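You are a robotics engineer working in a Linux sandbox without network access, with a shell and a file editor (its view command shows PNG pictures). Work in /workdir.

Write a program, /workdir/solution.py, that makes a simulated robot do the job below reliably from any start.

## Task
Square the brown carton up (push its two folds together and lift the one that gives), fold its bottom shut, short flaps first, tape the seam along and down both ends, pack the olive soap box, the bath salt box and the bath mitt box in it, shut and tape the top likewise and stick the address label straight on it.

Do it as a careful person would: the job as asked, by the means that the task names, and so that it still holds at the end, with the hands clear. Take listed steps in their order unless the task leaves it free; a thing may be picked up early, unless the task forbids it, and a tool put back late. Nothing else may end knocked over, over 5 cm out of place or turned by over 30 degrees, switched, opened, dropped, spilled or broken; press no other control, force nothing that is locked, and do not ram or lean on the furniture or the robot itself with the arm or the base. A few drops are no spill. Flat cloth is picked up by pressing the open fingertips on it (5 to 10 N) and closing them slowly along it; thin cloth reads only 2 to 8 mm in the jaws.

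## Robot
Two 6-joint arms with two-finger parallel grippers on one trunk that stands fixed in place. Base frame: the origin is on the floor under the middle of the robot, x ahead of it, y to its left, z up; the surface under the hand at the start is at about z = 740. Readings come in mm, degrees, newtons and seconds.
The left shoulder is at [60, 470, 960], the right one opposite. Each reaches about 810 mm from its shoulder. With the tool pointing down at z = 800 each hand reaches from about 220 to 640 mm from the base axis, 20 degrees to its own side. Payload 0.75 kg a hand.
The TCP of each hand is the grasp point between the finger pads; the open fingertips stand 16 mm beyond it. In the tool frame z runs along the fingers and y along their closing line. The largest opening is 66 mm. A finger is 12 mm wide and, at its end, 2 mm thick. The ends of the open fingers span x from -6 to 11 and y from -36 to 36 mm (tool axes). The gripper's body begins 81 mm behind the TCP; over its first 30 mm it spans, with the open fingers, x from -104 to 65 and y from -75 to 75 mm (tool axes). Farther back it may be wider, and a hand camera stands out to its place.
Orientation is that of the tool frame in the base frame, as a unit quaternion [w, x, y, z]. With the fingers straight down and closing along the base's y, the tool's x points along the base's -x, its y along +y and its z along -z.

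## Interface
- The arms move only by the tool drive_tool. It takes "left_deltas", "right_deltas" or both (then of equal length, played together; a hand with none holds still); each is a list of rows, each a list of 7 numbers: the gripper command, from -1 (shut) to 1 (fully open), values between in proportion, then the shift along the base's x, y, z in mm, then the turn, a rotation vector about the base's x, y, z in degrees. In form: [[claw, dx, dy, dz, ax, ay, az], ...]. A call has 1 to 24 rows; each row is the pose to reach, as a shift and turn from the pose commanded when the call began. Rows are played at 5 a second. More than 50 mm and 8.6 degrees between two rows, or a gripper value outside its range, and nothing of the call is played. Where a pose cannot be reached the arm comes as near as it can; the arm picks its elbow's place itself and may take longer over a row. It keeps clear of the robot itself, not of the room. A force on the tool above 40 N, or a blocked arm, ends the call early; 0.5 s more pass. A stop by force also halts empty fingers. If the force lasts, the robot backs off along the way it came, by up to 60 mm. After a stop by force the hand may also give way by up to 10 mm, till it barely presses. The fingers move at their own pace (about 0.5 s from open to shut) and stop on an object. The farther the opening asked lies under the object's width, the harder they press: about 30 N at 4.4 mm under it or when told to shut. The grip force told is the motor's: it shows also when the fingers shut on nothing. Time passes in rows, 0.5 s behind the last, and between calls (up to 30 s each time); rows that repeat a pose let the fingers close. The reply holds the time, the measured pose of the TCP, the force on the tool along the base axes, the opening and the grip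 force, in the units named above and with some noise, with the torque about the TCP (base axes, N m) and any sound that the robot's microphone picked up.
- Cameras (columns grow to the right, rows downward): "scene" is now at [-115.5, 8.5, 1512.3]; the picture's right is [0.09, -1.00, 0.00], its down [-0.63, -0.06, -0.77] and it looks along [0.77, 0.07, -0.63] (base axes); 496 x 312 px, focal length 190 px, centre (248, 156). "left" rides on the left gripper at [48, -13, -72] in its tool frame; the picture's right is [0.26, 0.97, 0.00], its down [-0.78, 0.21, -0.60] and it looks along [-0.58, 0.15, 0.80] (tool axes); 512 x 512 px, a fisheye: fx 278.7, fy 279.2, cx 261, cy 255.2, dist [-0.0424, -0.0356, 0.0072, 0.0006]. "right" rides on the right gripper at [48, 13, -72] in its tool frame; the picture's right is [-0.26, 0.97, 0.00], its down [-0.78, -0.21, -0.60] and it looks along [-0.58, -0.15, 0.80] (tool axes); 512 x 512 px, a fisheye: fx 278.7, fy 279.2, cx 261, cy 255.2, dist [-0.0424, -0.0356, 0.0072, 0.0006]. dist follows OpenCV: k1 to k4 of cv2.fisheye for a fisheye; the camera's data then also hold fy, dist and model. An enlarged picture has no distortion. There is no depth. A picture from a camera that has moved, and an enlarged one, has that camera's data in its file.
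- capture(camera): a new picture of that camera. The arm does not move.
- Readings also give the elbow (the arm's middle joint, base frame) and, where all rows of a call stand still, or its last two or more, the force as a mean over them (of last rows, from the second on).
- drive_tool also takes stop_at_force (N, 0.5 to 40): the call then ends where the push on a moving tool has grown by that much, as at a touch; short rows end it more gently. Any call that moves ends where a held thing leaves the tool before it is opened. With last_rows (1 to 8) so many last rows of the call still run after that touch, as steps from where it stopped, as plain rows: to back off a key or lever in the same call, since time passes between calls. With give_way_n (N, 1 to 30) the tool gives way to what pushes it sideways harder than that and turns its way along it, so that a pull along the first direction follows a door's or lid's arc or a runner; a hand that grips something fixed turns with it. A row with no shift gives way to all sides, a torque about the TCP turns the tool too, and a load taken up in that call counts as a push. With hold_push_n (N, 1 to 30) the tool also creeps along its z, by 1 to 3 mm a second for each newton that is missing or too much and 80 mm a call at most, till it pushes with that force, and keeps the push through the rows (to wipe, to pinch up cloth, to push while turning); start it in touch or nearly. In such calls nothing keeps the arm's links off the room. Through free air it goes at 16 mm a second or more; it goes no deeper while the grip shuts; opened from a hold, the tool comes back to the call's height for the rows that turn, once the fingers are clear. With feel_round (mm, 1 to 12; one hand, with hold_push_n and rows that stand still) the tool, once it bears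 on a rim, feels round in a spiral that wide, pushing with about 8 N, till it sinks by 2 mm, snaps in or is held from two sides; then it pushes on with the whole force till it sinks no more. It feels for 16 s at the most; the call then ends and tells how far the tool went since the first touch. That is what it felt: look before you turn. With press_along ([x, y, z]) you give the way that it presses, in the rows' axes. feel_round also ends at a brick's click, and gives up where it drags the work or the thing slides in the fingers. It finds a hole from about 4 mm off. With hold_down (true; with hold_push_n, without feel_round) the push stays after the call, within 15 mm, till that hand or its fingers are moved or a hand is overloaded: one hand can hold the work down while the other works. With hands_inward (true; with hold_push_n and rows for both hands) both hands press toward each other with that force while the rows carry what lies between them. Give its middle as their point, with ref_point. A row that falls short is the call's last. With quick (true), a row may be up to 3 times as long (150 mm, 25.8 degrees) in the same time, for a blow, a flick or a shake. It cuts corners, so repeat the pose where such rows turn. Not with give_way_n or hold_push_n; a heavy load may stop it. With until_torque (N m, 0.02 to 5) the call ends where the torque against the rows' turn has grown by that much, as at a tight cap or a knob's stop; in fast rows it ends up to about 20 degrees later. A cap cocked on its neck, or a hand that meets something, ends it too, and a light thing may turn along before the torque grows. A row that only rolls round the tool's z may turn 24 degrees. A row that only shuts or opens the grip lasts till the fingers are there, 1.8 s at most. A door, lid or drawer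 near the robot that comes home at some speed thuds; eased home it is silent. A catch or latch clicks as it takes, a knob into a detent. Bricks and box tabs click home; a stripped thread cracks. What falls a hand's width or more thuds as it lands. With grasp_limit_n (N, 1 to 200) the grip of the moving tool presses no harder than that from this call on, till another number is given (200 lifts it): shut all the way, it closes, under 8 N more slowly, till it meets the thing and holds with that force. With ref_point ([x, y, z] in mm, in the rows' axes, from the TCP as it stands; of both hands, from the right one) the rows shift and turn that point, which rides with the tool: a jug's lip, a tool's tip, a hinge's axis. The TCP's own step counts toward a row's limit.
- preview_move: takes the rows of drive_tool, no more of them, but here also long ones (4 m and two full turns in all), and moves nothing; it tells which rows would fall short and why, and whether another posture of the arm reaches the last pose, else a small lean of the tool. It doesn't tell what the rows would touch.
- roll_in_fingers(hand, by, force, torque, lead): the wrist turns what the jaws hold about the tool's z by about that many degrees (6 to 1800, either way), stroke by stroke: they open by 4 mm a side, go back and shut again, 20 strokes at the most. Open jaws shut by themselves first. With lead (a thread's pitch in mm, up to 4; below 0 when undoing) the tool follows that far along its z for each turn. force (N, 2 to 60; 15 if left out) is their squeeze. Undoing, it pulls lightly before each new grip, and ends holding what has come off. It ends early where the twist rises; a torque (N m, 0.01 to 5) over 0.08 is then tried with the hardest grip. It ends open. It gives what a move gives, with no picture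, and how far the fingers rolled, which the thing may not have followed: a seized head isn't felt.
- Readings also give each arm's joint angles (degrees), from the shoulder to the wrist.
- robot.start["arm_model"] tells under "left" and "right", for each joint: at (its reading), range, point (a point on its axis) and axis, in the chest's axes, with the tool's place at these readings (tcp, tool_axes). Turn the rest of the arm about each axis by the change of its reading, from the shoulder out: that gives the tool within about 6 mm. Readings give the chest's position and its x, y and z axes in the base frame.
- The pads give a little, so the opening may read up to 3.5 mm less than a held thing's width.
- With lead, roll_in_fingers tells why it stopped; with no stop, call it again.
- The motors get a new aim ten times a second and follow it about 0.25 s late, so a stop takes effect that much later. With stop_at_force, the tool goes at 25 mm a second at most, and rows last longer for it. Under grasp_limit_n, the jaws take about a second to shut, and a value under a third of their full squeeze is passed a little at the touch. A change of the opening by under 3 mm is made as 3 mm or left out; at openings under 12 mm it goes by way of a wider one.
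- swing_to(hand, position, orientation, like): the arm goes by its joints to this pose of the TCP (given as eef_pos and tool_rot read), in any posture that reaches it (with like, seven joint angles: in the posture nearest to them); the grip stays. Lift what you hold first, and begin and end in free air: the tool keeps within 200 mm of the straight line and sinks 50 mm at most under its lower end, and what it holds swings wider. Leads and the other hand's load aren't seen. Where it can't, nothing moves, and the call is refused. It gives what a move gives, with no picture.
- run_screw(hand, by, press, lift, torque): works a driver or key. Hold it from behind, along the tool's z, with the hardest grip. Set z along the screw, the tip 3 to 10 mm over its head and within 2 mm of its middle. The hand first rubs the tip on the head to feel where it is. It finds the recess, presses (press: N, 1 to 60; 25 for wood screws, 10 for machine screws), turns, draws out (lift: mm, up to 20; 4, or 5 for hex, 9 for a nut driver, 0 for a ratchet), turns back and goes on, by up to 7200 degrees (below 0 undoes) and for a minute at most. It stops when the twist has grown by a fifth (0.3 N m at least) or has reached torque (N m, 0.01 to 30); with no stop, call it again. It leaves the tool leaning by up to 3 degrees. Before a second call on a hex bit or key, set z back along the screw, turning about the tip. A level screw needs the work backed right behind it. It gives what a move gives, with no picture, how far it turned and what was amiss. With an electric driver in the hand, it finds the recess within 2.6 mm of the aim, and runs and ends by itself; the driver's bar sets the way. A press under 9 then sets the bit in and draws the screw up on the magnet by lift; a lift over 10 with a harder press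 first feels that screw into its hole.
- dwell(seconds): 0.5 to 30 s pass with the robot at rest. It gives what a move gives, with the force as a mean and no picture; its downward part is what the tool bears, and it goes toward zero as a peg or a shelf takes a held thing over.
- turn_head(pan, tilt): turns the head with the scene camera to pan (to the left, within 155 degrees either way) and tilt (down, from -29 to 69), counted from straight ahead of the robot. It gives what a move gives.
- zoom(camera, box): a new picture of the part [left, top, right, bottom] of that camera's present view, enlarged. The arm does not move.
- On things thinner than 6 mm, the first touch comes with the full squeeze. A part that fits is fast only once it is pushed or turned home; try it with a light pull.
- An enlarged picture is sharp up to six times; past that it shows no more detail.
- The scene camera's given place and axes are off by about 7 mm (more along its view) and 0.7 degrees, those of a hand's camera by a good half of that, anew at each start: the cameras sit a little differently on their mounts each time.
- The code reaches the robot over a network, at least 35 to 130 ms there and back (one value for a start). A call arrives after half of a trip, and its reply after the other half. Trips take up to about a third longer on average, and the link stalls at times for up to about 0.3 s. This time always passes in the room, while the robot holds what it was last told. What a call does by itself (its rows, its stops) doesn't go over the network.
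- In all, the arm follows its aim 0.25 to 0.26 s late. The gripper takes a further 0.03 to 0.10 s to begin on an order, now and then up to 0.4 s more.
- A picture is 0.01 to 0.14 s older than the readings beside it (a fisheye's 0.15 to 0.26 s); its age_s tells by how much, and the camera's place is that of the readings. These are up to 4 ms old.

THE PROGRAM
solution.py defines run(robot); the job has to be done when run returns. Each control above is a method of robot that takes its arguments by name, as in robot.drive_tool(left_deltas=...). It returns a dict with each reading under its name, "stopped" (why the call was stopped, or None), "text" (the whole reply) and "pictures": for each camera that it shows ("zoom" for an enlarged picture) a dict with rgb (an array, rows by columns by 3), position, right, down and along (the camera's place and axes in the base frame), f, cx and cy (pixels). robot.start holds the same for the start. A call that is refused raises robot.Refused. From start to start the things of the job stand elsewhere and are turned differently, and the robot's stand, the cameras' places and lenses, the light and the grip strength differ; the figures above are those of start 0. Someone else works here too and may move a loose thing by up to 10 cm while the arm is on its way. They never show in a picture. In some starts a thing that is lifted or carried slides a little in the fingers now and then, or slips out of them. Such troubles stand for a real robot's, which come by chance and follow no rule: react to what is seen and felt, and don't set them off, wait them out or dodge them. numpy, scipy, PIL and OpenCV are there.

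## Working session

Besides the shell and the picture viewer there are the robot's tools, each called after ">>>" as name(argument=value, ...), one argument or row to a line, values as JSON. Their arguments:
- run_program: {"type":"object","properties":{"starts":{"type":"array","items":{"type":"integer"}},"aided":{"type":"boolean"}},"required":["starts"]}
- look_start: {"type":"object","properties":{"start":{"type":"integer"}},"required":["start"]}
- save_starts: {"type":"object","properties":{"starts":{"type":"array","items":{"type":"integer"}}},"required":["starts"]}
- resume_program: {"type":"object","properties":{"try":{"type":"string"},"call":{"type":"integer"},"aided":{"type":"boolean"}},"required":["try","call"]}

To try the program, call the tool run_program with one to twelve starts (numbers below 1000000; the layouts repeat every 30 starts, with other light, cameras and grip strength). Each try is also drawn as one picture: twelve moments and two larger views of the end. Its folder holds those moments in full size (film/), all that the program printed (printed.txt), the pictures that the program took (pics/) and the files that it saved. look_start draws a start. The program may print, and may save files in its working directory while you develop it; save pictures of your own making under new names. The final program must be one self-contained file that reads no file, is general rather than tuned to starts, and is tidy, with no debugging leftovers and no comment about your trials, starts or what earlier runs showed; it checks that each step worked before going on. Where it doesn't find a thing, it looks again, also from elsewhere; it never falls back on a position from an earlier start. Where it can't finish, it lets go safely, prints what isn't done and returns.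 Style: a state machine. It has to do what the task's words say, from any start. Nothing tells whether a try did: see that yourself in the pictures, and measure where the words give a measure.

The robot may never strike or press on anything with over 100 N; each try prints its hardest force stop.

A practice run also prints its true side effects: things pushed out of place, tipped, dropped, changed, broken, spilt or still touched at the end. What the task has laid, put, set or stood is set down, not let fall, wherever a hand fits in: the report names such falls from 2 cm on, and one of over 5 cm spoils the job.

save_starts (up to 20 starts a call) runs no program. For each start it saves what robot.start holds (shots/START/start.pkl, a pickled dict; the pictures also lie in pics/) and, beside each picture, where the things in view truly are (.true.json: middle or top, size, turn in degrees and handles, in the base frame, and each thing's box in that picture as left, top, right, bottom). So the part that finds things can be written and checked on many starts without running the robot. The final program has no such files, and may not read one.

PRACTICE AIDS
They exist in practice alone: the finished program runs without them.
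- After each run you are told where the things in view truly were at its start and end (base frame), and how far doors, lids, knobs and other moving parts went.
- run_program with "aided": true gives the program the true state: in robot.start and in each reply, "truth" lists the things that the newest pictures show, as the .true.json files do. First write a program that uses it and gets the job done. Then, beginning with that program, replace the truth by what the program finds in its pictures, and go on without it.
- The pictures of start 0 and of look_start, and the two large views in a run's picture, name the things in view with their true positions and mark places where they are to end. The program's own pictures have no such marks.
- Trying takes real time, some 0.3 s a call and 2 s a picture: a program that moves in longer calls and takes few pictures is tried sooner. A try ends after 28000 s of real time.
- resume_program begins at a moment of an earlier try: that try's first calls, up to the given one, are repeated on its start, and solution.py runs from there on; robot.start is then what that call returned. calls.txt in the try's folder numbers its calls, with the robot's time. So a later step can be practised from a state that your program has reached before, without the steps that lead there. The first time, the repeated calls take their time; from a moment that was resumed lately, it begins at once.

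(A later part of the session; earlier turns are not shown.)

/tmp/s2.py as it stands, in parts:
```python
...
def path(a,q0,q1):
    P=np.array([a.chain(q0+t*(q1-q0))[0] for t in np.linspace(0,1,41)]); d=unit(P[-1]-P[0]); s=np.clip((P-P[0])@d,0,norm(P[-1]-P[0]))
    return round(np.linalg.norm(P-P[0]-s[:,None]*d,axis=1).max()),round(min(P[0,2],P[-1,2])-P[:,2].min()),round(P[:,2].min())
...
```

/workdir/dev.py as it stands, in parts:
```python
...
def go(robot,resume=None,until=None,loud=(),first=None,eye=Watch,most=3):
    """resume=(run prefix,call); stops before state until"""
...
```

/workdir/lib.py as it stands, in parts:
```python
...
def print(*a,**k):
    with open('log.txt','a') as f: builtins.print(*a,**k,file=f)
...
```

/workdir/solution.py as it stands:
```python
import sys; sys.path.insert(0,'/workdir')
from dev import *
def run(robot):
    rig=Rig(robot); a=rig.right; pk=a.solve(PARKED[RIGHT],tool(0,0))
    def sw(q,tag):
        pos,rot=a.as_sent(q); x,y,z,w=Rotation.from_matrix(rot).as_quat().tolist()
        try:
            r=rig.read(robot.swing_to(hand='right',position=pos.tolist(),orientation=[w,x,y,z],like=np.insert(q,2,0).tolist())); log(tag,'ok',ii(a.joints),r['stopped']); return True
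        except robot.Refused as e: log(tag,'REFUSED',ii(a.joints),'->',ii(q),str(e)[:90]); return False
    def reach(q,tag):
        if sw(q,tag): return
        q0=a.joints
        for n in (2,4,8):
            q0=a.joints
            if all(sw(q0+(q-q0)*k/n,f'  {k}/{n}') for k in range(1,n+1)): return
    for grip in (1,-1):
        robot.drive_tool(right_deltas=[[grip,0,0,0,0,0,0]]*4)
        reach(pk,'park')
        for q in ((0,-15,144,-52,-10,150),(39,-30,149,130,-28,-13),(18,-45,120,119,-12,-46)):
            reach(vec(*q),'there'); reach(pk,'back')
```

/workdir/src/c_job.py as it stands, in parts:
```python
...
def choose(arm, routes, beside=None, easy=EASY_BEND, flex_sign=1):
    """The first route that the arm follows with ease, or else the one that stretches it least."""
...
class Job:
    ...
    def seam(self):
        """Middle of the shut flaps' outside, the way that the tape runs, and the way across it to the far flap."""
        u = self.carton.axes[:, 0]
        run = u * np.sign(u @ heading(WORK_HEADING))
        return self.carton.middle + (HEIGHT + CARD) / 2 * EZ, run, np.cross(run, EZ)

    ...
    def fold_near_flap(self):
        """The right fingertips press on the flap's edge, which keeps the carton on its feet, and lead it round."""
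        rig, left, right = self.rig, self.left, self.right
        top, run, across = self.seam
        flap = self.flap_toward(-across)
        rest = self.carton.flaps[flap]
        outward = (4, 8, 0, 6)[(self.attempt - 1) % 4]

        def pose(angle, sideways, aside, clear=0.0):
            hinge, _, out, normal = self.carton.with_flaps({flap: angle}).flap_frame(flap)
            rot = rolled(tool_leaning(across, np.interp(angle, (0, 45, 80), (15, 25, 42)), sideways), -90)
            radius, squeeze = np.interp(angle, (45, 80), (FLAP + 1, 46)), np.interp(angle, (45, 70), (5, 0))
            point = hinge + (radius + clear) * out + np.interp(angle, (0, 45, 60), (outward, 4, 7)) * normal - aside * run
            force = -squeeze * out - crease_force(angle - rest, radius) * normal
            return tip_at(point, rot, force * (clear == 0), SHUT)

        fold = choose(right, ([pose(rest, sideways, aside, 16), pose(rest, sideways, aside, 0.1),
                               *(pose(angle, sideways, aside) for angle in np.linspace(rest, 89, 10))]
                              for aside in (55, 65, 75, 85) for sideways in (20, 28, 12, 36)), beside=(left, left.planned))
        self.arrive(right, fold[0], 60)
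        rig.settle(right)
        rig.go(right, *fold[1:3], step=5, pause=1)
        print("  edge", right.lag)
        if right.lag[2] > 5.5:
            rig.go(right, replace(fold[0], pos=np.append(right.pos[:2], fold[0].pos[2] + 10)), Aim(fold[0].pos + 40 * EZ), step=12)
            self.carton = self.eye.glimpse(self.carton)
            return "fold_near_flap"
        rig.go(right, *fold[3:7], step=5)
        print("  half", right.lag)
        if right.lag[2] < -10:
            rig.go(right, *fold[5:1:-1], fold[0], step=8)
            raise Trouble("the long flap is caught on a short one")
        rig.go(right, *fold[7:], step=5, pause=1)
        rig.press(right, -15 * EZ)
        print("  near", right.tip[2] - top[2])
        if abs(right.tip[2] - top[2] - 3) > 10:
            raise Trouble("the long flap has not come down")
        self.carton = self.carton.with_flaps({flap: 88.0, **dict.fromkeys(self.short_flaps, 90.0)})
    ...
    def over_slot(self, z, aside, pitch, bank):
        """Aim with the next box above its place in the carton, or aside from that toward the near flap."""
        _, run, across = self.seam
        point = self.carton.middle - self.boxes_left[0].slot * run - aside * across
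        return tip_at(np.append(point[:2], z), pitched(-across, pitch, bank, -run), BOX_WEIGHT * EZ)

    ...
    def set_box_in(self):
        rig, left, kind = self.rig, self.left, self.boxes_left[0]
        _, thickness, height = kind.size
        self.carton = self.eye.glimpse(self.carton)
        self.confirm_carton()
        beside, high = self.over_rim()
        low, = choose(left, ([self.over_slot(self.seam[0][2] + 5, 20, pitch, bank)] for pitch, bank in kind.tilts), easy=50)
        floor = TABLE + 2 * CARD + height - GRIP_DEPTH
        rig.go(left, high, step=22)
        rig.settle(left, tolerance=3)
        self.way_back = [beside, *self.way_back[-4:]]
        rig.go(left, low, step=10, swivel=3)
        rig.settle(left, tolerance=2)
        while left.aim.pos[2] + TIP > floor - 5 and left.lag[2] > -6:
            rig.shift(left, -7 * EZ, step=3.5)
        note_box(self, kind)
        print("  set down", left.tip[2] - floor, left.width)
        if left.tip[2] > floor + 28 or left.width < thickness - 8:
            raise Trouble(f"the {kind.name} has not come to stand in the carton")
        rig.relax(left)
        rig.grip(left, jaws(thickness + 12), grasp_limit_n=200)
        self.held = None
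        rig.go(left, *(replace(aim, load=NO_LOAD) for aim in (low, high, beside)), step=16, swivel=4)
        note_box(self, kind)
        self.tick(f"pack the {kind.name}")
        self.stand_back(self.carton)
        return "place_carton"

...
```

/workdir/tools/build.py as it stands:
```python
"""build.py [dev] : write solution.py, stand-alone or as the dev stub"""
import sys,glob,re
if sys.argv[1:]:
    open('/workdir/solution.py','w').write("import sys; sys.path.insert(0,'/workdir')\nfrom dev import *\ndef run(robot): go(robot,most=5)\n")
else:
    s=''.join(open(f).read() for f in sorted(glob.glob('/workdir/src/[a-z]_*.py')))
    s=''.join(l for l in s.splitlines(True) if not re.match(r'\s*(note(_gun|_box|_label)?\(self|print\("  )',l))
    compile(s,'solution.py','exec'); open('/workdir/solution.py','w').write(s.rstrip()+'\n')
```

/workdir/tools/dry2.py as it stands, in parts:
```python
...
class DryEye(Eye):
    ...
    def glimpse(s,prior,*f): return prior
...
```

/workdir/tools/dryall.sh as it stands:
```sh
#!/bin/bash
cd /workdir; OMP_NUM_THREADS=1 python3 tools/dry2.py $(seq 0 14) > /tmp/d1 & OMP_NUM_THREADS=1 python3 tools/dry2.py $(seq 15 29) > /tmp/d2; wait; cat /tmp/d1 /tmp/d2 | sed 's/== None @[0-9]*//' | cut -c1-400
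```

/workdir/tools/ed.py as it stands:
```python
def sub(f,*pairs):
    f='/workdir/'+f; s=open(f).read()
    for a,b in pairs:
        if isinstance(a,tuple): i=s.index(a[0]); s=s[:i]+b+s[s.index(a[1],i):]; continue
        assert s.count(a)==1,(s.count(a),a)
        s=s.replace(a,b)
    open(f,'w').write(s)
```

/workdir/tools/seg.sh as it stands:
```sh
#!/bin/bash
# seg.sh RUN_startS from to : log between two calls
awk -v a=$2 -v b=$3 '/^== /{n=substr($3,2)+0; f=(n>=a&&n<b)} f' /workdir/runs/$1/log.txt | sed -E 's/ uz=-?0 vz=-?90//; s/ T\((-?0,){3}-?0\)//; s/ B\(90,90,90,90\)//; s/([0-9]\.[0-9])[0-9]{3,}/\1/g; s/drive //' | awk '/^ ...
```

```bash
cd /workdir && grep -n "== take_box" runs/081_start21/log.txt | head; a=$(grep "== take_box" runs/081_start21/log.txt | sed -n 2p | sed 's/.*@//'); tools/seg.sh 081_start21 $a 2000 | head -60
```

```text
119:== take_box @343
131:== take_box @376
145:== take_box @411
157:== take_box @442
place_carton@376:take_box@376:  salt box[378] (421,517) 66 err(0,-2) -0
  salt box[382] (421,516) 67 err(0,-3) -0
set_box_in@388:  e608  glim[389] mid(365,29,790) u-30 th=86  ERR(-5,-7,-1) yaw177 th-2 
  conf[390] mid(365,29,790) u-30 th=86  ERR(-5,-7,-1) yaw177 th-2 
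  box[399] slot,w (56,-7) [780.0, 853.0] yaw 0 tilt 10
  set down 37.2 41.5
!! set box in: the bath salt box has not come to stand in the carton
recover@399:review_packing@407:  wide[409] mid(366,31,790) u-29 th=87  err(58,123,0) yaw-2 tilt90
place_carton@411:take_box@411:  salt box[413] (419,518) 66 err(0,-2) -1
  salt box[417] (420,518) 66 err(1,-2) -1
set_box_in@423:  e727  glim[424] mid(366,31,790) u-29 th=88  ERR(-4,-6,-1) yaw178 th-1 
  conf[425] mid(366,32,790) u-28 th=88  ERR(-4,-5,-1) yaw179 th-0 
  box[435] slot,w (60,-10) [751.0, 825.0] yaw 2 tilt 11
  set down 6.9 41.5
  box[440] slot,w (66,-10) [747.0, 813.0] yaw 1 tilt 0
  look[442] mid(367,31,790) u-29 th=88  err(59,123,0) yaw-2 tilt90
place_carton@442:take_box@442:  mitt box[444] (507,518) 66 err(1,-3) -0
  mitt box[448] (506,518) 66 err(0,-3) -1
set_box_in@454:  e600  glim[455] mid(366,32,790) u-28 th=88  ERR(-4,-5,-1) yaw179 th-1 
  conf[456] mid(366,32,790) u-28 th=88  ERR(-4,-5,-1) yaw179 th-0 
  box[468] slot,w (-49,2) [755.0, 821.0] yaw 1 tilt 10
  set down 10.6 28.9
  box[472] slot,w (-54,1) [747.0, 809.0] yaw 1 tilt 0
  look[474] mid(366,32,790) u-28 th=88  err(59,124,0) yaw-1 tilt90
place_carton@474:fold_short_flaps@474:  conf[477] mid(366,32,790) u-28 th=88  ERR(-4,-5,-1) yaw179 th-1 
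  short 0.8 1.2
  shortz -0.8 -3.6
  shorts[481] mid(370,36,790) u153 th=89 T(1,111,0,108)
  e433  glim[482] mid(365,33,790) u-27 th=88 T(0,110,0,110)  ERR(-5,-3,0) yaw-180 th-0 
hand_over@482:  folded[485] mid(370,36,790) u153 th=89 T(1,106,0,108)
  e547  glim[487] mid(365,33,790) u-27 th=90 T(0,110,0,68)  ERR(-7,-3,0) yaw-55 th1 {(1, 1): 49, (3, 1): -40}
  over[491] mid(370,36,790) u153 th=89 T(1,102,-1,108)
  held[494] mid(373,37,790) u28 th=89 T(1,101,-1,99)
  e452  glim[495] mid(365,33,790) u-27 th=90 T(0,96,0,104)  ERR(-7,-4,0) yaw-55 th1 
fold_near_flap@495:  edge [-2.  -0.1 -1.3]
  half [-1.3  1.1 -1. ]
  near 4.5
  e680  glim[508] mid(365,34,790) u-27 th=90 T(0,90,88,90)  ERR(-8,-3,0) yaw-56 th2 {(0, 1): -90, (2, 1): 90}
fold_far_flap@508:  shut[515] mid(372,37,790) u28 th=89 T(90,90,90,90)
  look[521] mid(364,33,790) u-27 th=89 T(51,90,54,90)  err(57,125,0) yaw-0 tilt90
take_gun@521:  tape gun[523] (454,-153) 4 None
  tape gun[527] (453,-154) 4 err(-4,-5) 2
  roller[533] u,w,z (-57,-11,30) lean 5 rips 11 true-believed in gun axes(-2,5,-8) tilt 89 w21.8
  pivot -3
hold_flaps@534:  conf[537] mid(364,33,790) u-27 th=89 T(51,90,54,90)  ERR(-1,-2,0) yaw-57 th0 
  e498  glim[539] mid(364,33,790) u-27 th=90 T(90,90,90,90)  ERR(-2,-2,0) yaw-56 th1 
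tape_first_end@539:[545] R p(495,-20,990) e[4.6 6.7 6.1] F(11,4,-5) w22.4 heard: rip
[546] R p(492,-17,1022) e[2.  9.4 6.8] F(7,0,-11) w22.8 heard: rip, snap, rip
[547] R p(491,-15,1044) e[ 0.5 11.6  8.1] F(8,1,-10) w22.8 heard: rip
  miss [-0.2  0.1  1.4]
[549] R p(494,-23,1065) e[14.1 -1.8 16.5] F(7,3,12) w21.8 heard: rip
  landed -0.4 16
  sunk -4.7
[550] R p(451,-2,1061) e[13.7 -2.9 12.8] F(9,6,4) w21.8 heard: rip, rip
  roller[551] u,w,z (81,-16,18) lean -7 rips 18 true-believed in gun axes(0,3,-12) tilt 92 w21.8
tape_seam@551:[557] R p(376,39,1061) e[11.7  0.6 12.7] F(7,7,3) w21.8 heard: rip, rip, rip
[558] R p(341,57,1060) e[ 7.   2.9 11.8] F(4,5,2) w21.8 heard: rip
  roller[559] u,w,z (201,-17,18) lean -7 rips 22 true-believed in gun axes(0,3,-11) tilt 92 w21.8
  e467  glim[562] mid(364,33,790) u-27 th=90 T(90,90,90,90)  ERR(-6,-4,0) yaw-55 th1 
tape_last_end@562:[566] R p(133,171,926) e[19.8  3.2 -8.5] F(-7,8,-6) w23.5 heard: rip
```

```bash
cd /workdir && python3 - <<'E'
import sys; sys.path.insert(0,'tools')
from ed import sub
sub('src/c_job.py',
("outward = (4, 8, 0, 6)[(self.attempt - 1) % 4]","outward = (6, 9, 2, 7)[(self.attempt - 1) % 4]"),
(('''        if right.lag[2] > 5.5:
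''','''        if right.lag[2] < -10:'''),'''        if right.lag[2] < 4.5:
            rig.go(right, *fold[3:7], step=5)
            print("  half", right.lag)
        if right.lag[2] >= 4.5:
            rig.go(right, replace(fold[0], pos=np.append(right.pos[:2], fold[0].pos[2] + 10)), Aim(fold[0].pos + 40 * EZ), step=12)
            self.carton = self.eye.glimpse(self.carton)
            return "fold_near_flap"
'''),
("        _, thickness, height = kind.size\n        self.carton = self.eye.glimpse","        length, thickness, height = kind.size\n        self.carton = self.eye.glimpse"),
("        low, = choose(left, ([self.over_slot(self.seam[0][2] + 5, 20, pitch, bank)] for pitch, bank in kind.tilts), easy=50)\n",
 "        aside = 18 + 2 * self.attempt + (100 - length) / 6\n        low, = choose(left, ([self.over_slot(self.seam[0][2] + 5, aside, pitch, bank)] for pitch, bank in kind.tilts), easy=50)\n"),
)
E
sed -n '/def fold_near_flap/,/def fold_far_flap/p' src/c_job.py | sed -n 18,42p; OFF=1 tools/dryall.sh 2>&1 | tail -12; python3 tools/build.py dev; cat solution.py
```

```text
                               *(pose(angle, sideways, aside) for angle in np.linspace(rest, 89, 10))]
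                              for aside in (55, 65, 75, 85) for sideways in (20, 28, 12, 36)), beside=(left, left.planned))
        self.arrive(right, fold[0], 60)
        rig.settle(right)
        rig.go(right, *fold[1:3], step=5, pause=1)
        print("  edge", right.lag)
        if right.lag[2] < 4.5:
            rig.go(right, *fold[3:7], step=5)
            print("  half", right.lag)
        if right.lag[2] >= 4.5:
            rig.go(right, replace(fold[0], pos=np.append(right.pos[:2], fold[0].pos[2] + 10)), Aim(fold[0].pos + 40 * EZ), step=12)
            self.carton = self.eye.glimpse(self.carton)
            return "fold_near_flap"
        if right.lag[2] < -10:
            rig.go(right, *fold[5:1:-1], fold[0], step=8)
            raise Trouble("the long flap is caught on a short one")
        rig.go(right, *fold[7:], step=5, pause=1)
        rig.press(right, -15 * EZ)
        print("  near", right.tip[2] - top[2])
        if abs(right.tip[2] - top[2] - 3) > 10:
            raise Trouble("the long flap has not come down")
        self.carton = self.carton.with_flaps({flap: 88.0, **dict.fromkeys(self.short_flaps, 90.0)})
        if not is_parked(left):
            self.withdraw(left, 80, 50)
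            self.park(left)
18   turn_over r>gun3;
19 
20 
21   hand_over r>long5;  tape_last_end r54;  turn_over r>gun3;
22   raise_flap r>table6;
23 
24   fold_short_flaps r>long5;  fold_near_flap Srh>C(19@13)0;  tape_last_end r54;  fold_short_flaps r>long3;
25 
26   hand_over r>long5;
27   fold_short_flaps r>long5;  fold_near_flap Srh>C(19@13)0;  tape_last_end r54;  fold_short_flaps r>long3;
28 
29 
import sys; sys.path.insert(0,'/workdir')
from dev import *
def run(robot): go(robot,most=5)
```

>>> run_program(
  starts=[59,54,27,1,7,22,20,0],
  aided=true,
)

```text
start 59: the program ran to its end; ended at 1067 s after 624 calls; force stops 0; side effects: none; picture: runs/083_start59/film.png
truly, at the start (base frame, mm): brown carton middle [415.0, 122.0, 742.0], turned -91.0 degrees; olive soap box middle [494.0, 328.0, 776.0], turned 69.0 degrees; brown carton inside top [373.0, 123.0, 813.0], turned -91.0 degrees; bath salt box middle [435.0, 394.0, 781.0], turned 69.0 degrees; bath mitt box middle [350.0, 389.0, 779.0], turned 69.0 degrees; address label middle [449.0, -388.0, 815.0], turned -80.0 degrees; brown carton back bottom flap middle [328.0, -16.0, 751.0], turned to 0.0 degrees (shut 90.0, open 0.0); brown carton back wall middle [412.0, -18.0, 751.0], turned to 178.0 degrees (shut 90.0, open 0.0); brown carton front bottom flap middle [332.0, 124.0, 742.0], turned to 0.0 degrees (shut 90.0, open 0.0); brown carton left bottom flap middle [336.0, 154.0, 748.0], turned to 0.0 degrees (shut 90.0, open 0.0); brown carton back top flap middle [496.0, -20.0, 751.0], turned to 0.0 degrees (shut 90.0, open 0.0); brown carton left wall middle [416.0, 152.0, 748.0], turned to 2.0 degrees (shut 90.0, open 0.0); brown carton front top flap middle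 [499.0, 120.0, 742.0], turned to 0.0 degrees (shut 90.0, open 0.0); brown carton left top flap middle [496.0, 150.0, 748.0], turned to 0.0 degrees (shut 90.0, open 0.0); red tape gun middle [427.0, -205.0, 769.0], turned 12.0 degrees; gift board middle [428.0, 375.0, 744.0], turned 69.0 degrees
truly, at the end (base frame, mm): brown carton middle [324.0, -41.0, 790.0], turned 151.0 degrees; olive soap box middle [350.0, 11.0, 771.0], turned -118.0 degrees; brown carton inside top [358.0, 22.0, 748.0], turned 151.0 degrees; bath salt box middle [401.0, -22.0, 780.0], turned -116.0 degrees; bath mitt box middle [307.0, 44.0, 778.0], turned -117.0 degrees; address label middle [353.0, -15.0, 840.0], turned -119.0 degrees
truly, parts that move: brown carton back bottom flap turns from 90 (shut) to 0 (open) degrees: 0 at the start, -80.1 to 90.4 on the way, 90 at the end; brown carton back wall turns from 90 (shut) to 0 (open) degrees: 178 at the start, 45 to 178 on the way, 91.2 at the end; brown carton front bottom flap turns from 90 (shut) to 0 (open) degrees: 0 at the start, -1.5 to 90.6 on the way, 90 at the end; brown carton left bottom flap turns from 90 (shut) to 0 (open) degrees: 0 at the start, 0 to 122.2 on the way, 89.7 at the end; brown carton back top flap turns from 90 (shut) to 0 (open) degrees: 0 at the start, -0.9 to 90.4 on the way, 90.3 at the end; brown carton left wall turns from 90 (shut) to 0 (open) degrees: 2 at the start, 2 to 135 on the way, 88.8 at the end; brown carton front top flap turns from 90 (shut) to 0 (open) degrees: 0 at the start, -1.7 to 90.7 on the way, 90.3 at the end; brown carton left top flap turns from 90 (shut) to 0 (open) degrees: 0 at the start, -1.8 to 106.8 on the way, 90 at the end

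start 54: the program ran to its end; ended at 1583 s after 941 calls; force stops 0; side effects: none; picture: runs/083_start54/film.png
truly, at the start (base frame, mm): olive soap box middle [650.0, 460.0, 776.0], turned 102.0 degrees; brown carton inside top [473.0, 196.0, 813.0], turned -135.0 degrees; bath salt box middle [565.0, 483.0, 781.0], turned 102.0 degrees; bath mitt box middle [496.0, 433.0, 779.0], turned 102.0 degrees; address label middle [517.0, -326.0, 815.0], turned -109.0 degrees; brown carton back wall middle [405.0, 67.0, 751.0], turned to 178.0 degrees (shut 90.0, open 0.0); brown carton back top flap middle [464.0, 8.0, 751.0], turned to 0.0 degrees (shut 90.0, open 0.0); brown carton back bottom flap middle [345.0, 126.0, 751.0], turned to 0.0 degrees (shut 90.0, open 0.0); red tape gun middle [494.0, -141.0, 769.0], turned 7.0 degrees; gift board middle [569.0, 463.0, 744.0], turned 102.0 degrees; brown carton front top flap middle [563.0, 107.0, 742.0], turned to 0.0 degrees (shut 90.0, open 0.0); brown carton front bottom flap middle [444.0, 225.0, 742.0], turned to 0.0 degrees (shut 90.0, open 0.0); brown carton left bottom flap middle [467.0, 244.0, 748.0], turned to 0.0 degrees (shut 90.0, open 0.0); brown carton left wall middle [524.0, 188.0, 748.0], turned to 2.0 degrees (shut 90.0, open 0.0); brown carton left top flap middle [581.0, 131.0, 748.0], turned to 0.0 degrees (shut 90.0, open 0.0); label feeder middle [553.0, -338.0, 777.0], turned -109.0 degrees
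truly, at the end (base frame, mm): brown carton middle [355.0, -17.0, 790.0], turned 155.0 degrees; olive soap box middle [379.0, 44.0, 771.0], turned 65.0 degrees; brown carton inside top [385.0, 48.0, 748.0], turned 155.0 degrees; bath salt box middle [433.0, 0.0, 780.0], turned 65.0 degrees; bath mitt box middle [336.0, 63.0, 778.0], turned 66.0 degrees; address label middle [359.0, 14.0, 840.0], turned -118.0 degrees
truly, parts that move: brown carton back wall turns from 90 (shut) to 0 (open) degrees: 178 at the start, 45 to 178 on the way, 90.5 at the end; brown carton back top flap turns from 90 (shut) to 0 (open) degrees: 0 at the start, -3.7 to 90.4 on the way, 90.3 at the end; brown carton back bottom flap turns from 90 (shut) to 0 (open) degrees: 0 at the start, -75.2 to 90.4 on the way, 90 at the end; brown carton front top flap turns from 90 (shut) to 0 (open) degrees: 0 at the start, -1.5 to 90.8 on the way, 90.3 at the end; brown carton front bottom flap turns from 90 (shut) to 0 (open) degrees: 0 at the start, -1.4 to 90.8 on the way, 90 at the end; brown carton left bottom flap turns from 90 (shut) to 0 (open) degrees: 0 at the start, 0 to 122.4 on the way, 89.7 at the end; brown carton left wall turns from 90 (shut) to 0 (open) degrees: 2 at the start, 2 to 135 on the way, 89.5 at the end; brown carton left top flap turns from 90 (shut) to 0 (open) degrees: 0 at the start, -2.3 to 102.9 on the way, 89.9 at the end

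start 27: the program ran to its end; ended at 1017 s after 616 calls; force stops 1, the hardest at 40 N; side effects: none; picture: runs/083_start27/film.png
truly, at the start (base frame, mm): brown carton middle [497.0, 167.0, 742.0], turned -85.0 degrees; olive soap box middle [502.0, 553.0, 776.0], turned 170.0 degrees; brown carton inside top [455.0, 164.0, 813.0], turned -85.0 degrees; bath salt box middle [450.0, 483.0, 781.0], turned 170.0 degrees; bath mitt box middle [471.0, 401.0, 779.0], turned 170.0 degrees; address label middle [506.0, -309.0, 815.0], turned -102.0 degrees; brown carton back bottom flap middle [425.0, 21.0, 751.0], turned to 0.0 degrees (shut 90.0, open 0.0); brown carton front bottom flap middle [414.0, 160.0, 742.0], turned to 0.0 degrees (shut 90.0, open 0.0); brown carton left bottom flap middle [415.0, 191.0, 748.0], turned to 0.0 degrees (shut 90.0, open 0.0); brown carton back wall middle [509.0, 28.0, 751.0], turned to 178.0 degrees (shut 90.0, open 0.0); gift board middle [469.0, 480.0, 744.0], turned 170.0 degrees; brown carton left wall middle [495.0, 197.0, 748.0], turned to 2.0 degrees (shut 90.0, open 0.0); red tape gun middle [512.0, -141.0, 769.0], turned 10.0 degrees; brown carton back top flap middle [592.0, 35.0, 751.0], turned to 0.0 degrees (shut 90.0, open 0.0); brown carton front top flap middle [581.0, 174.0, 742.0], turned to 0.0 degrees (shut 90.0, open 0.0); brown carton left top flap middle [574.0, 204.0, 748.0], turned to 0.0 degrees (shut 90.0, open 0.0)
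truly, at the end (base frame, mm): brown carton middle [358.0, -11.0, 790.0], turned 154.0 degrees; olive soap box middle [382.0, 43.0, 771.0], turned 65.0 degrees; brown carton inside top [390.0, 53.0, 748.0], turned 154.0 degrees; bath salt box middle [439.0, 9.0, 780.0], turned 65.0 degrees; bath mitt box middle [339.0, 71.0, 778.0], turned 63.0 degrees; address label middle [365.0, 26.0, 840.0], turned -117.0 degrees; gift board middle [469.0, 480.0, 744.0], turned 170.0 degrees
truly, parts that move: brown carton back bottom flap turns from 90 (shut) to 0 (open) degrees: 0 at the start, -75.1 to 90.3 on the way, 90 at the end; brown carton front bottom flap turns from 90 (shut) to 0 (open) degrees: 0 at the start, -1.3 to 90.6 on the way, 90 at the end; brown carton left bottom flap turns from 90 (shut) to 0 (open) degrees: 0 at the start, 0 to 121.3 on the way, 89.7 at the end; brown carton back wall turns from 90 (shut) to 0 (open) degrees: 178 at the start, 45 to 178 on the way, 91.3 at the end; brown carton left wall turns from 90 (shut) to 0 (open) degrees: 2 at the start, 2 to 135 on the way, 88.7 at the end; brown carton back top flap turns from 90 (shut) to 0 (open) degrees: 0 at the start, -1.7 to 90.3 on the way, 90.3 at the end; brown carton front top flap turns from 90 (shut) to 0 (open) degrees: 0 at the start, -1.4 to 90.6 on the way, 90.3 at the end; brown carton left top flap turns from 90 (shut) to 0 (open) degrees: 0 at the start, -2 to 104.6 on the way, 89.9 at the end

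start 1: the program ran to its end; ended at 1010 s after 604 calls; force stops 1, the hardest at 40 N; side effects: none; picture: runs/083_start1/film.png
truly, at the start (base frame, mm): brown carton middle [513.0, 124.0, 742.0], turned -95.0 degrees; olive soap box middle [603.0, 348.0, 776.0], turned 19.0 degrees; brown carton inside top [472.0, 128.0, 813.0], turned -95.0 degrees; bath salt box middle [616.0, 435.0, 781.0], turned 19.0 degrees; bath mitt box middle [558.0, 497.0, 779.0], turned 19.0 degrees; address label middle [478.0, -431.0, 815.0], turned -99.0 degrees; brown carton back bottom flap middle [417.0, -7.0, 751.0], turned to 0.0 degrees (shut 90.0, open 0.0); brown carton front bottom flap middle [430.0, 132.0, 742.0], turned to 0.0 degrees (shut 90.0, open 0.0); brown carton back wall middle [500.0, -15.0, 751.0], turned to 178.0 degrees (shut 90.0, open 0.0); brown carton left bottom flap middle [437.0, 161.0, 748.0], turned to 0.0 degrees (shut 90.0, open 0.0); brown carton left wall middle [516.0, 154.0, 748.0], turned to 2.0 degrees (shut 90.0, open 0.0); brown carton back top flap middle [584.0, -23.0, 751.0], turned to 0.0 degrees (shut 90.0, open 0.0); red tape gun middle [531.0, -242.0, 769.0], turned -1.0 degrees; brown carton front top flap middle [597.0, 116.0, 742.0], turned to 0.0 degrees (shut 90.0, open 0.0)
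truly, at the end (base frame, mm): brown carton middle [349.0, -54.0, 790.0], turned 151.0 degrees; brown carton inside top [384.0, 8.0, 748.0], turned 151.0 degrees; bath salt box middle [435.0, -45.0, 780.0], turned -120.0 degrees; address label middle [363.0, -23.0, 840.0], turned -121.0 degrees
truly, parts that move: brown carton back bottom flap turns from 90 (shut) to 0 (open) degrees: 0 at the start, -81.9 to 90.3 on the way, 90 at the end; brown carton front bottom flap turns from 90 (shut) to 0 (open) degrees: 0 at the start, -1.5 to 90.7 on the way, 90 at the end; brown carton back wall turns from 90 (shut) to 0 (open) degrees: 178 at the start, 45 to 178 on the way, 90.3 at the end; brown carton left bottom flap turns from 90 (shut) to 0 (open) degrees: 0 at the start, 0 to 121.3 on the way, 89.7 at the end; brown carton left wall turns from 90 (shut) to 0 (open) degrees: 2 at the start, 2 to 135 on the way, 89.7 at the end; brown carton back top flap turns from 90 (shut) to 0 (open) degrees: 0 at the start, -1.2 to 90.3 on the way, 90.3 at the end; brown carton front top flap turns from 90 (shut) to 0 (open) degrees: 0 at the start, -0.6 to 90.8 on the way, 90.3 at the end; brown carton left top flap turns from 90 (shut) to 0 (open) degrees: 0 at the start, 0 to 108.8 on the way, 89.9 at the end

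start 7: the program ran to its end; ended at 988 s after 619 calls; force stops 0; side effects: none; picture: runs/083_start7/film.png
truly, at the start (base frame, mm): brown carton middle [480.0, 144.0, 742.0], turned -90.0 degrees; olive soap box middle [377.0, 542.0, 776.0], turned -126.0 degrees; brown carton inside top [438.0, 144.0, 813.0], turned -90.0 degrees; bath salt box middle [416.0, 464.0, 781.0], turned -126.0 degrees; bath mitt box middle [499.0, 446.0, 779.0], turned -126.0 degrees; address label middle [435.0, -373.0, 815.0], turned -91.0 degrees; brown carton back bottom flap middle [395.0, 5.0, 751.0], turned to 0.0 degrees (shut 90.0, open 0.0); brown carton front bottom flap middle [396.0, 145.0, 742.0], turned to 0.0 degrees (shut 90.0, open 0.0); brown carton left bottom flap middle [400.0, 175.0, 748.0], turned to 0.0 degrees (shut 90.0, open 0.0); brown carton back wall middle [479.0, 4.0, 751.0], turned to 178.0 degrees (shut 90.0, open 0.0); brown carton left wall middle [480.0, 174.0, 748.0], turned to 2.0 degrees (shut 90.0, open 0.0); gift board middle [428.0, 480.0, 744.0], turned -126.0 degrees; brown carton back top flap middle [563.0, 4.0, 751.0], turned to 0.0 degrees (shut 90.0, open 0.0); red tape gun middle [497.0, -172.0, 769.0], turned -4.0 degrees; brown carton front top flap middle [564.0, 144.0, 742.0], turned to 0.0 degrees (shut 90.0, open 0.0); brown carton left top flap middle [560.0, 174.0, 748.0], turned to 0.0 degrees (shut 90.0, open 0.0)
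truly, at the end (base frame, mm): brown carton middle [329.0, -41.0, 790.0], turned 151.0 degrees; olive soap box middle [351.0, 11.0, 771.0], turned 63.0 degrees; brown carton inside top [363.0, 22.0, 748.0], turned 151.0 degrees; bath salt box middle [404.0, -30.0, 780.0], turned 62.0 degrees; bath mitt box middle [308.0, 39.0, 778.0], turned 63.0 degrees; address label middle [366.0, -23.0, 840.0], turned -117.0 degrees; gift board middle [428.0, 480.0, 744.0], turned -126.0 degrees
truly, parts that move: brown carton back bottom flap turns from 90 (shut) to 0 (open) degrees: 0 at the start, -74.8 to 90.3 on the way, 90 at the end; brown carton front bottom flap turns from 90 (shut) to 0 (open) degrees: 0 at the start, -1.6 to 90.6 on the way, 90 at the end; brown carton left bottom flap turns from 90 (shut) to 0 (open) degrees: 0 at the start, 0 to 122.3 on the way, 89.7 at the end; brown carton back wall turns from 90 (shut) to 0 (open) degrees: 178 at the start, 45 to 178 on the way, 90.7 at the end; brown carton left wall turns from 90 (shut) to 0 (open) degrees: 2 at the start, 2 to 135 on the way, 89.3 at the end; brown carton back top flap turns from 90 (shut) to 0 (open) degrees: 0 at the start, -0.9 to 90.3 on the way, 90.3 at the end; brown carton front top flap turns from 90 (shut) to 0 (open) degrees: 0 at the start, -1.8 to 90.7 on the way, 90.3 at the end; brown carton left top flap turns from 90 (shut) to 0 (open) degrees: 0 at the start, -2 to 107.4 on the way, 89.9 at the end

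start 22: the program ran to its end; ended at 427 s after 256 calls; force stops 0; side effects: none; picture: runs/083_start22/film.png
truly, at the start (base frame, mm): brown carton middle [403.0, 146.0, 742.0], turned -94.0 degrees; olive soap box middle [463.0, 521.0, 776.0], turned -180.0 degrees; brown carton inside top [361.0, 149.0, 813.0], turned -94.0 degrees; bath salt box middle [423.0, 443.0, 781.0], turned -180.0 degrees; bath mitt box middle [458.0, 365.0, 779.0], turned -180.0 degrees; address label middle [365.0, -369.0, 815.0], turned -95.0 degrees; brown carton back bottom flap middle [310.0, 13.0, 751.0], turned to 0.0 degrees (shut 90.0, open 0.0); brown carton back wall middle [393.0, 7.0, 751.0], turned to 178.0 degrees (shut 90.0, open 0.0); brown carton front bottom flap middle [320.0, 152.0, 742.0], turned to 0.0 degrees (shut 90.0, open 0.0); brown carton left bottom flap middle [326.0, 182.0, 748.0], turned to 0.0 degrees (shut 90.0, open 0.0); brown carton back top flap middle [477.0, 1.0, 751.0], turned to 0.0 degrees (shut 90.0, open 0.0); brown carton left wall middle [405.0, 176.0, 748.0], turned to 2.0 degrees (shut 90.0, open 0.0); gift board middle [443.0, 443.0, 744.0], turned -180.0 degrees; brown carton front top flap middle [487.0, 140.0, 742.0], turned to 0.0 degrees (shut 90.0, open 0.0); brown carton left top flap middle [485.0, 170.0, 748.0], turned to 0.0 degrees (shut 90.0, open 0.0); red tape gun middle [445.0, -190.0, 769.0], turned 8.0 degrees
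truly, at the end (base frame, mm): brown carton middle [335.0, -48.0, 859.0], turned -19.0 degrees; olive soap box middle [463.0, 521.0, 776.0], turned -180.0 degrees; brown carton inside top [359.0, 20.0, 901.0], turned -19.0 degrees; bath salt box middle [423.0, 443.0, 781.0], turned -180.0 degrees; bath mitt box middle [458.0, 365.0, 779.0], turned -180.0 degrees; address label middle [365.0, -369.0, 815.0], turned -95.0 degrees
truly, parts that move: brown carton back bottom flap turns from 90 (shut) to 0 (open) degrees: 0 at the start, -72.3 to 0.6 on the way, -35.6 at the end; brown carton back wall turns from 90 (shut) to 0 (open) degrees: 178 at the start, 45 to 178 on the way, 92.6 at the end; brown carton front bottom flap turns from 90 (shut) to 0 (open) degrees: 0 at the start, -1 to 5.1 on the way, 1 at the end; brown carton left bottom flap turns from 90 (shut) to 0 (open) degrees: 0 at the start, 0 to 124.3 on the way, 70.4 at the end; brown carton back top flap turns from 90 (shut) to 0 (open) degrees: 0 at the start, 0 to 2.1 on the way, 1 at the end; brown carton left wall turns from 90 (shut) to 0 (open) degrees: 2 at the start, 2 to 135 on the way, 87.4 at the end; brown carton front top flap turns from 90 (shut) to 0 (open) degrees: 0 at the start, -1.3 to 0.9 on the way, -0.4 at the end; brown carton left top flap turns from 90 (shut) to 0 (open) degrees: 0 at the start, 0 to 0 on the way, 0 at the end

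start 20: the program ran to its end; ended at 998 s after 592 calls; force stops 0; side effects: none; picture: runs/083_start20/film.png
truly, at the start (base frame, mm): brown carton middle [404.0, 80.0, 742.0], turned -71.0 degrees; olive soap box middle [467.0, 272.0, 776.0], turned -14.0 degrees; brown carton inside top [364.0, 66.0, 814.0], turned -71.0 degrees; bath salt box middle [525.0, 338.0, 781.0], turned -14.0 degrees; bath mitt box middle [510.0, 422.0, 779.0], turned -14.0 degrees; address label middle [429.0, -452.0, 815.0], turned -120.0 degrees; brown carton back bottom flap middle [371.0, -80.0, 751.0], turned to 0.0 degrees (shut 90.0, open 0.0); brown carton back wall middle [450.0, -53.0, 751.0], turned to 178.0 degrees (shut 90.0, open 0.0); brown carton front bottom flap middle [325.0, 52.0, 742.0], turned to -0.0 degrees (shut 90.0, open 0.0); brown carton left bottom flap middle [318.0, 82.0, 748.0], turned to 0.0 degrees (shut 90.0, open 0.0); brown carton left wall middle [394.0, 108.0, 748.0], turned to 2.0 degrees (shut 90.0, open 0.0); brown carton back top flap middle [529.0, -25.0, 751.0], turned to 0.0 degrees (shut 90.0, open 0.0); brown carton front top flap middle [483.0, 107.0, 742.0], turned to -0.0 degrees (shut 90.0, open 0.0); brown carton left top flap middle [469.0, 134.0, 748.0], turned to 0.0 degrees (shut 90.0, open 0.0); red tape gun middle [465.0, -269.0, 769.0], turned 1.0 degrees; gift board middle [505.0, 343.0, 744.0], turned -14.0 degrees
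truly, at the end (base frame, mm): brown carton middle [331.0, -40.0, 790.0], turned 151.0 degrees; olive soap box middle [359.0, 10.0, 771.0], turned -119.0 degrees; brown carton inside top [366.0, 23.0, 748.0], turned 151.0 degrees; bath salt box middle [410.0, -25.0, 780.0], turned -116.0 degrees; bath mitt box middle [319.0, 43.0, 778.0], turned -116.0 degrees; address label middle [360.0, -19.0, 840.0], turned -121.0 degrees; label feeder middle [462.0, -471.0, 777.0], turned -120.0 degrees
truly, parts that move: brown carton back bottom flap turns from 90 (shut) to 0 (open) degrees: 0 at the start, -87.6 to 90.4 on the way, 90 at the end; brown carton back wall turns from 90 (shut) to 0 (open) degrees: 178 at the start, 45 to 178 on the way, 91.1 at the end; brown carton front bottom flap turns from 90 (shut) to 0 (open) degrees: -0 at the start, -1.5 to 90.8 on the way, 90 at the end; brown carton left bottom flap turns from 90 (shut) to 0 (open) degrees: 0 at the start, 0 to 123.8 on the way, 89.7 at the end; brown carton left wall turns from 90 (shut) to 0 (open) degrees: 2 at the start, 2 to 135 on the way, 88.9 at the end; brown carton back top flap turns from 90 (shut) to 0 (open) degrees: 0 at the start, -1.5 to 90.4 on the way, 90.3 at the end; brown carton front top flap turns from 90 (shut) to 0 (open) degrees: -0 at the start, -1.9 to 90.8 on the way, 90.3 at the end; brown carton left top flap turns from 90 (shut) to 0 (open) degrees: 0 at the start, -1.8 to 107.6 on the way, 90 at the end

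start 0: the program ran to its end; ended at 968 s after 604 calls; force stops 0; side effects: none; picture: runs/083_start0/film.png
truly, at the start (base frame, mm): brown carton middle [391.0, 262.0, 742.0], turned -69.0 degrees; olive soap box middle [541.0, 544.0, 776.0], turned 111.0 degrees; brown carton inside top [352.0, 247.0, 813.0], turned -69.0 degrees; bath salt box middle [454.0, 553.0, 781.0], turned 111.0 degrees; bath mitt box middle [394.0, 492.0, 779.0], turned 111.0 degrees; address label middle [409.0, -316.0, 815.0], turned -117.0 degrees; brown carton back bottom flap middle [362.0, 101.0, 751.0], turned to 0.0 degrees (shut 90.0, open 0.0); brown carton back wall middle [441.0, 131.0, 751.0], turned to 178.0 degrees (shut 90.0, open 0.0); brown carton front bottom flap middle [313.0, 232.0, 742.0], turned to 0.0 degrees (shut 90.0, open 0.0); brown carton left bottom flap middle [305.0, 261.0, 748.0], turned to 0.0 degrees (shut 90.0, open 0.0); red tape gun middle [424.0, -161.0, 769.0], turned 1.0 degrees; brown carton left wall middle [380.0, 290.0, 748.0], turned to 2.0 degrees (shut 90.0, open 0.0); brown carton back top flap middle [519.0, 161.0, 751.0], turned to 0.0 degrees (shut 90.0, open 0.0); gift board middle [461.0, 534.0, 744.0], turned 111.0 degrees; brown carton left top flap middle [455.0, 318.0, 748.0], turned to 0.0 degrees (shut 90.0, open 0.0); brown carton front top flap middle [469.0, 292.0, 742.0], turned to 0.0 degrees (shut 90.0, open 0.0)
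truly, at the end (base frame, mm): brown carton middle [328.0, -34.0, 790.0], turned 152.0 degrees; olive soap box middle [355.0, 20.0, 771.0], turned 62.0 degrees; brown carton inside top [362.0, 29.0, 748.0], turned 152.0 degrees; bath salt box middle [405.0, -15.0, 780.0], turned 64.0 degrees; bath mitt box middle [314.0, 46.0, 778.0], turned 63.0 degrees; address label middle [365.0, -8.0, 840.0], turned -118.0 degrees; gift board middle [461.0, 534.0, 744.0], turned 111.0 degrees
truly, parts that move: brown carton back bottom flap turns from 90 (shut) to 0 (open) degrees: 0 at the start, -80.2 to 90.4 on the way, 90 at the end; brown carton back wall turns from 90 (shut) to 0 (open) degrees: 178 at the start, 45 to 178 on the way, 90.2 at the end; brown carton front bottom flap turns from 90 (shut) to 0 (open) degrees: 0 at the start, -1.5 to 90.7 on the way, 90 at the end; brown carton left bottom flap turns from 90 (shut) to 0 (open) degrees: 0 at the start, 0 to 121.4 on the way, 89.7 at the end; brown carton left wall turns from 90 (shut) to 0 (open) degrees: 2 at the start, 2 to 135 on the way, 89.8 at the end; brown carton back top flap turns from 90 (shut) to 0 (open) degrees: 0 at the start, -1.5 to 90.3 on the way, 90.3 at the end; brown carton left top flap turns from 90 (shut) to 0 (open) degrees: 0 at the start, -3.1 to 106.8 on the way, 90 at the end; brown carton front top flap turns from 90 (shut) to 0 (open) degrees: 0 at the start, -1.8 to 90.9 on the way, 90.3 at the end
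```

```bash
cd /workdir; for d in runs/083_start*; do echo "--- $d"; awk '/^== /{st=$2 $3} /^!!/{print st, $0}' $d/log.txt | cut -c1-170; grep -E "^== " $d/log.txt | awk '{print $2}' | sort | uniq -c | awk '$1>2 || ($1>1 && $2 ~ /open_carton|square|stand_up|turn_over|label|raise_flap_f/){printf "%s×%s ", $2,$1}'; echo; grep -E "askew" $d/log.txt; done
```

```text
--- runs/083_start0
place_carton×6 set_box_in×3 take_box×3 
  askew 0.4488869070453916
--- runs/083_start1
place_carton×6 set_box_in×3 take_box×3 
  askew -2.6599999999999966
--- runs/083_start20
set_box_in@371 !! set box in: a move was stopped (out of reach)
place_carton×6 set_box_in×3 take_box×3 
  askew -2.25
--- runs/083_start22
give_up@251 !! Not done: fold the bottom shut, tape the bottom, pack the olive soap box, pack the bath salt box, pack the bath mitt box, fold the top shut, tape the top, 
fold_near_flap×5 
--- runs/083_start27
place_carton×5 set_box_in×3 take_box×3 
  askew -0.625
--- runs/083_start54
take_gun@724 !! take gun: the tape gun has turned in the jaws
give_up@940 !! Not done: tape the bottom
check_tape×6 cut_tape×6 hold_flaps×6 place_carton×6 return_gun×6 review_taping×5 set_box_in×3 take_box×3 take_gun×7 tape_first_end×6 tape_last_end×6 tape_seam×6 
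  askew -2.595042824283297
--- runs/083_start59
take_gun@229 !! take gun: the tape gun has turned in the jaws
place_carton×6 set_box_in×3 take_box×3 take_gun×3 
  askew -0.5
--- runs/083_start7
place_carton×6 set_box_in×3 take_box×3 
  askew 1.0
```

View /workdir/runs/083_start59/film.png

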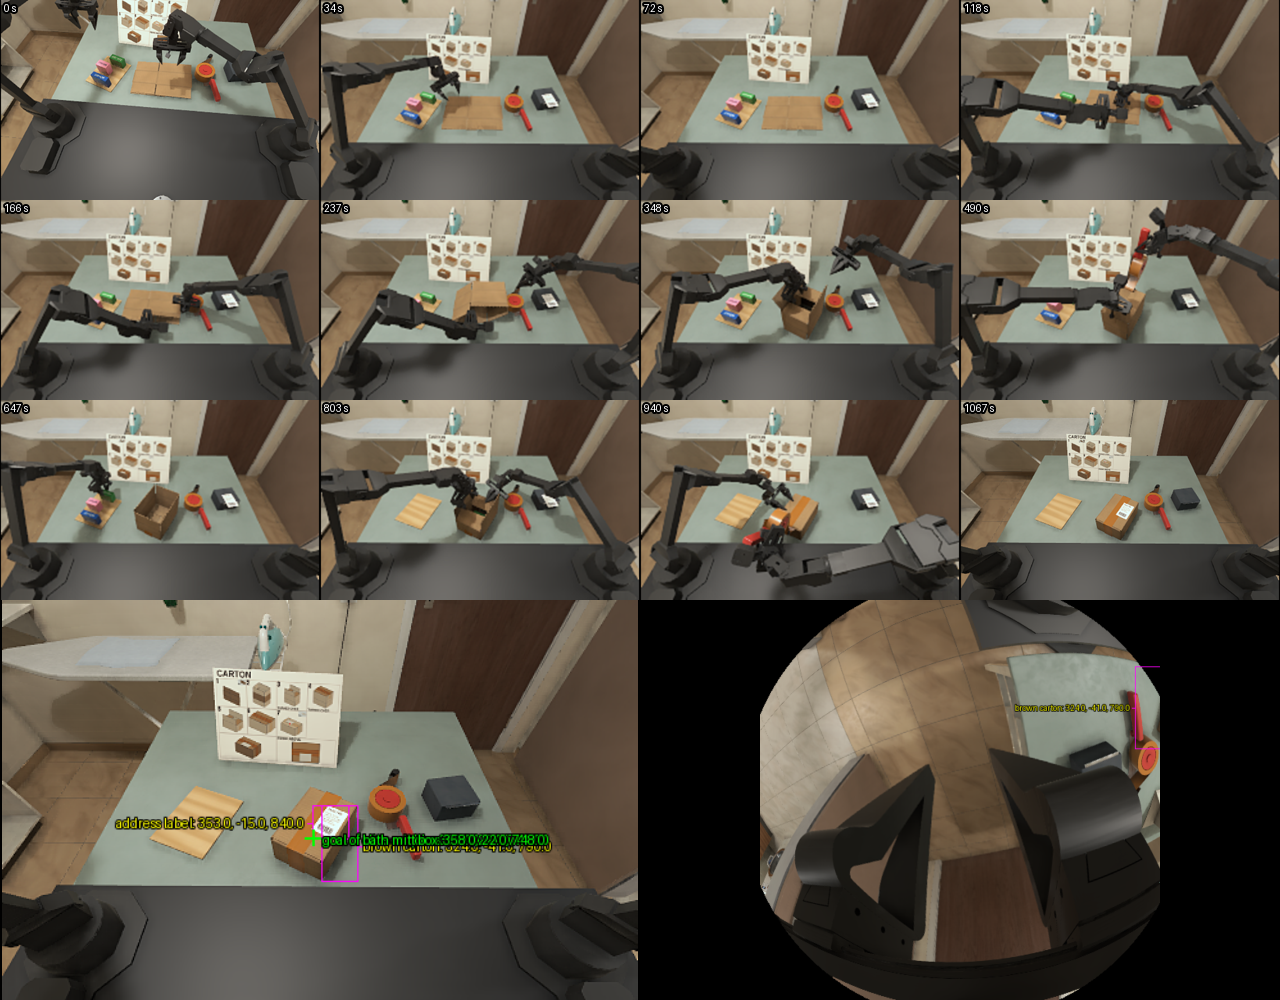

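```bash
cd /workdir && a=$(grep "== stand_up" runs/083_start22/log.txt | head -1 | sed 's/.*@//'); tools/seg.sh 083_start22 $a 2000; grep calib runs/083_start22/log.txt
```

```text
stand_up@185:  conf[188] mid(437,85,813) u-90 uz=0 vz=0 th=90 B(0,0,-36,0)  ERR(0,1,0) yaw1 th-0 
  carried[193] mid(354,10,921) u-29 uz=1 vz=-85 th=87 B(0,0,-40,0)
  look[198] mid(358,5,859) u-28 th=86 B(0,0,-36,0)  err(3,1,0) yaw0 tilt90
place_carton@198:fold_short_flaps@198:  conf[201] mid(356,5,859) u-28 th=84 B(0,0,-36,0)  ERR(0,0,0) yaw-0 th-2 
  short 1.0 3.3
  shortz 2.8 4.1
  shorts[205] mid(359,3,859) u-27 th=87 B(-1,110,-36,124) T(-1,0,2,0)
  e582  glim[206] mid(360,3,859) u-27 th=88 B(0,110,-36,110)  ERR(0,0,0) yaw0 th0 {(3, -1): -14}
hand_over@206:  folded[209] mid(359,4,859) u-27 th=87 B(-1,110,-36,112) T(-1,0,2,0)
  e654  glim[211] mid(362,-3,859) u-32 th=90 B(0,110,-36,68)  ERR(1,-5,-2) yaw-4 th3 
  over[214] mid(361,2,861) u-27 uz=-1 vz=-89 th=87 B(-1,110,-36,104) T(-1,0,2,0)
  held[217] mid(360,1,859) u-26 th=88 B(-1,98,-36,99) T(-1,0,2,0)
  e598  glim[218] mid(358,-3,859) u-32 th=91 B(0,96,-36,104)  ERR(-2,-4,0) yaw-5 th3 
fold_near_flap@218:  edge [-1.   3.6  6.5]
  e623  glim[227] mid(358,-3,859) u-32 th=91 B(0,96,-36,104)  ERR(-2,-3,0) yaw-5 th3 
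fold_near_flap@227:  edge [-0.6  4.1  7.2]
  e613  glim[232] mid(359,-3,859) u-32 th=92 B(0,96,-36,104)  ERR(-1,-3,0) yaw-6 th4 
fold_near_flap@232:  edge [0.8 4.  9.4]
  e555  glim[241] mid(358,-3,859) u-31 th=90 B(0,96,-36,104)  ERR(-2,-4,0) yaw-4 th3 
fold_near_flap@241:  edge [-0.8  4.1  4. ]
  half [-2.5  8.4  8. ]
  e445  glim[251] mid(355,-7,859) u-37 th=102 B(0,96,-36,104)  ERR(-11,-23,0) yaw-18 th15 {(3, -1): 13}
fold_near_flap@251:give_up@251:!! Not done: fold the bottom shut, tape the bottom, pack the olive soap box, pack the bath salt box, pack the bath mitt
None@256:
== calibrate @0
  calib [20, 18] [-0.4  0.  -0.7 -3.  -0.4 10.6] [ 2.4  0.  -0.  -5.8 -1.3 -1.6] [-0.4 -0.   0.   1.1  0.3  4. ] []
  calib [20, 18] [-0.3  0.  -0.7 -3.  -0.9 11.1] [ 2.4  0.2 -0.  -5.8 -1.3 -1.5] [-0.4  0.1  0.1  1.1  0.3  3.9] [np.float64(0.7), np.float64(0.3)]
```

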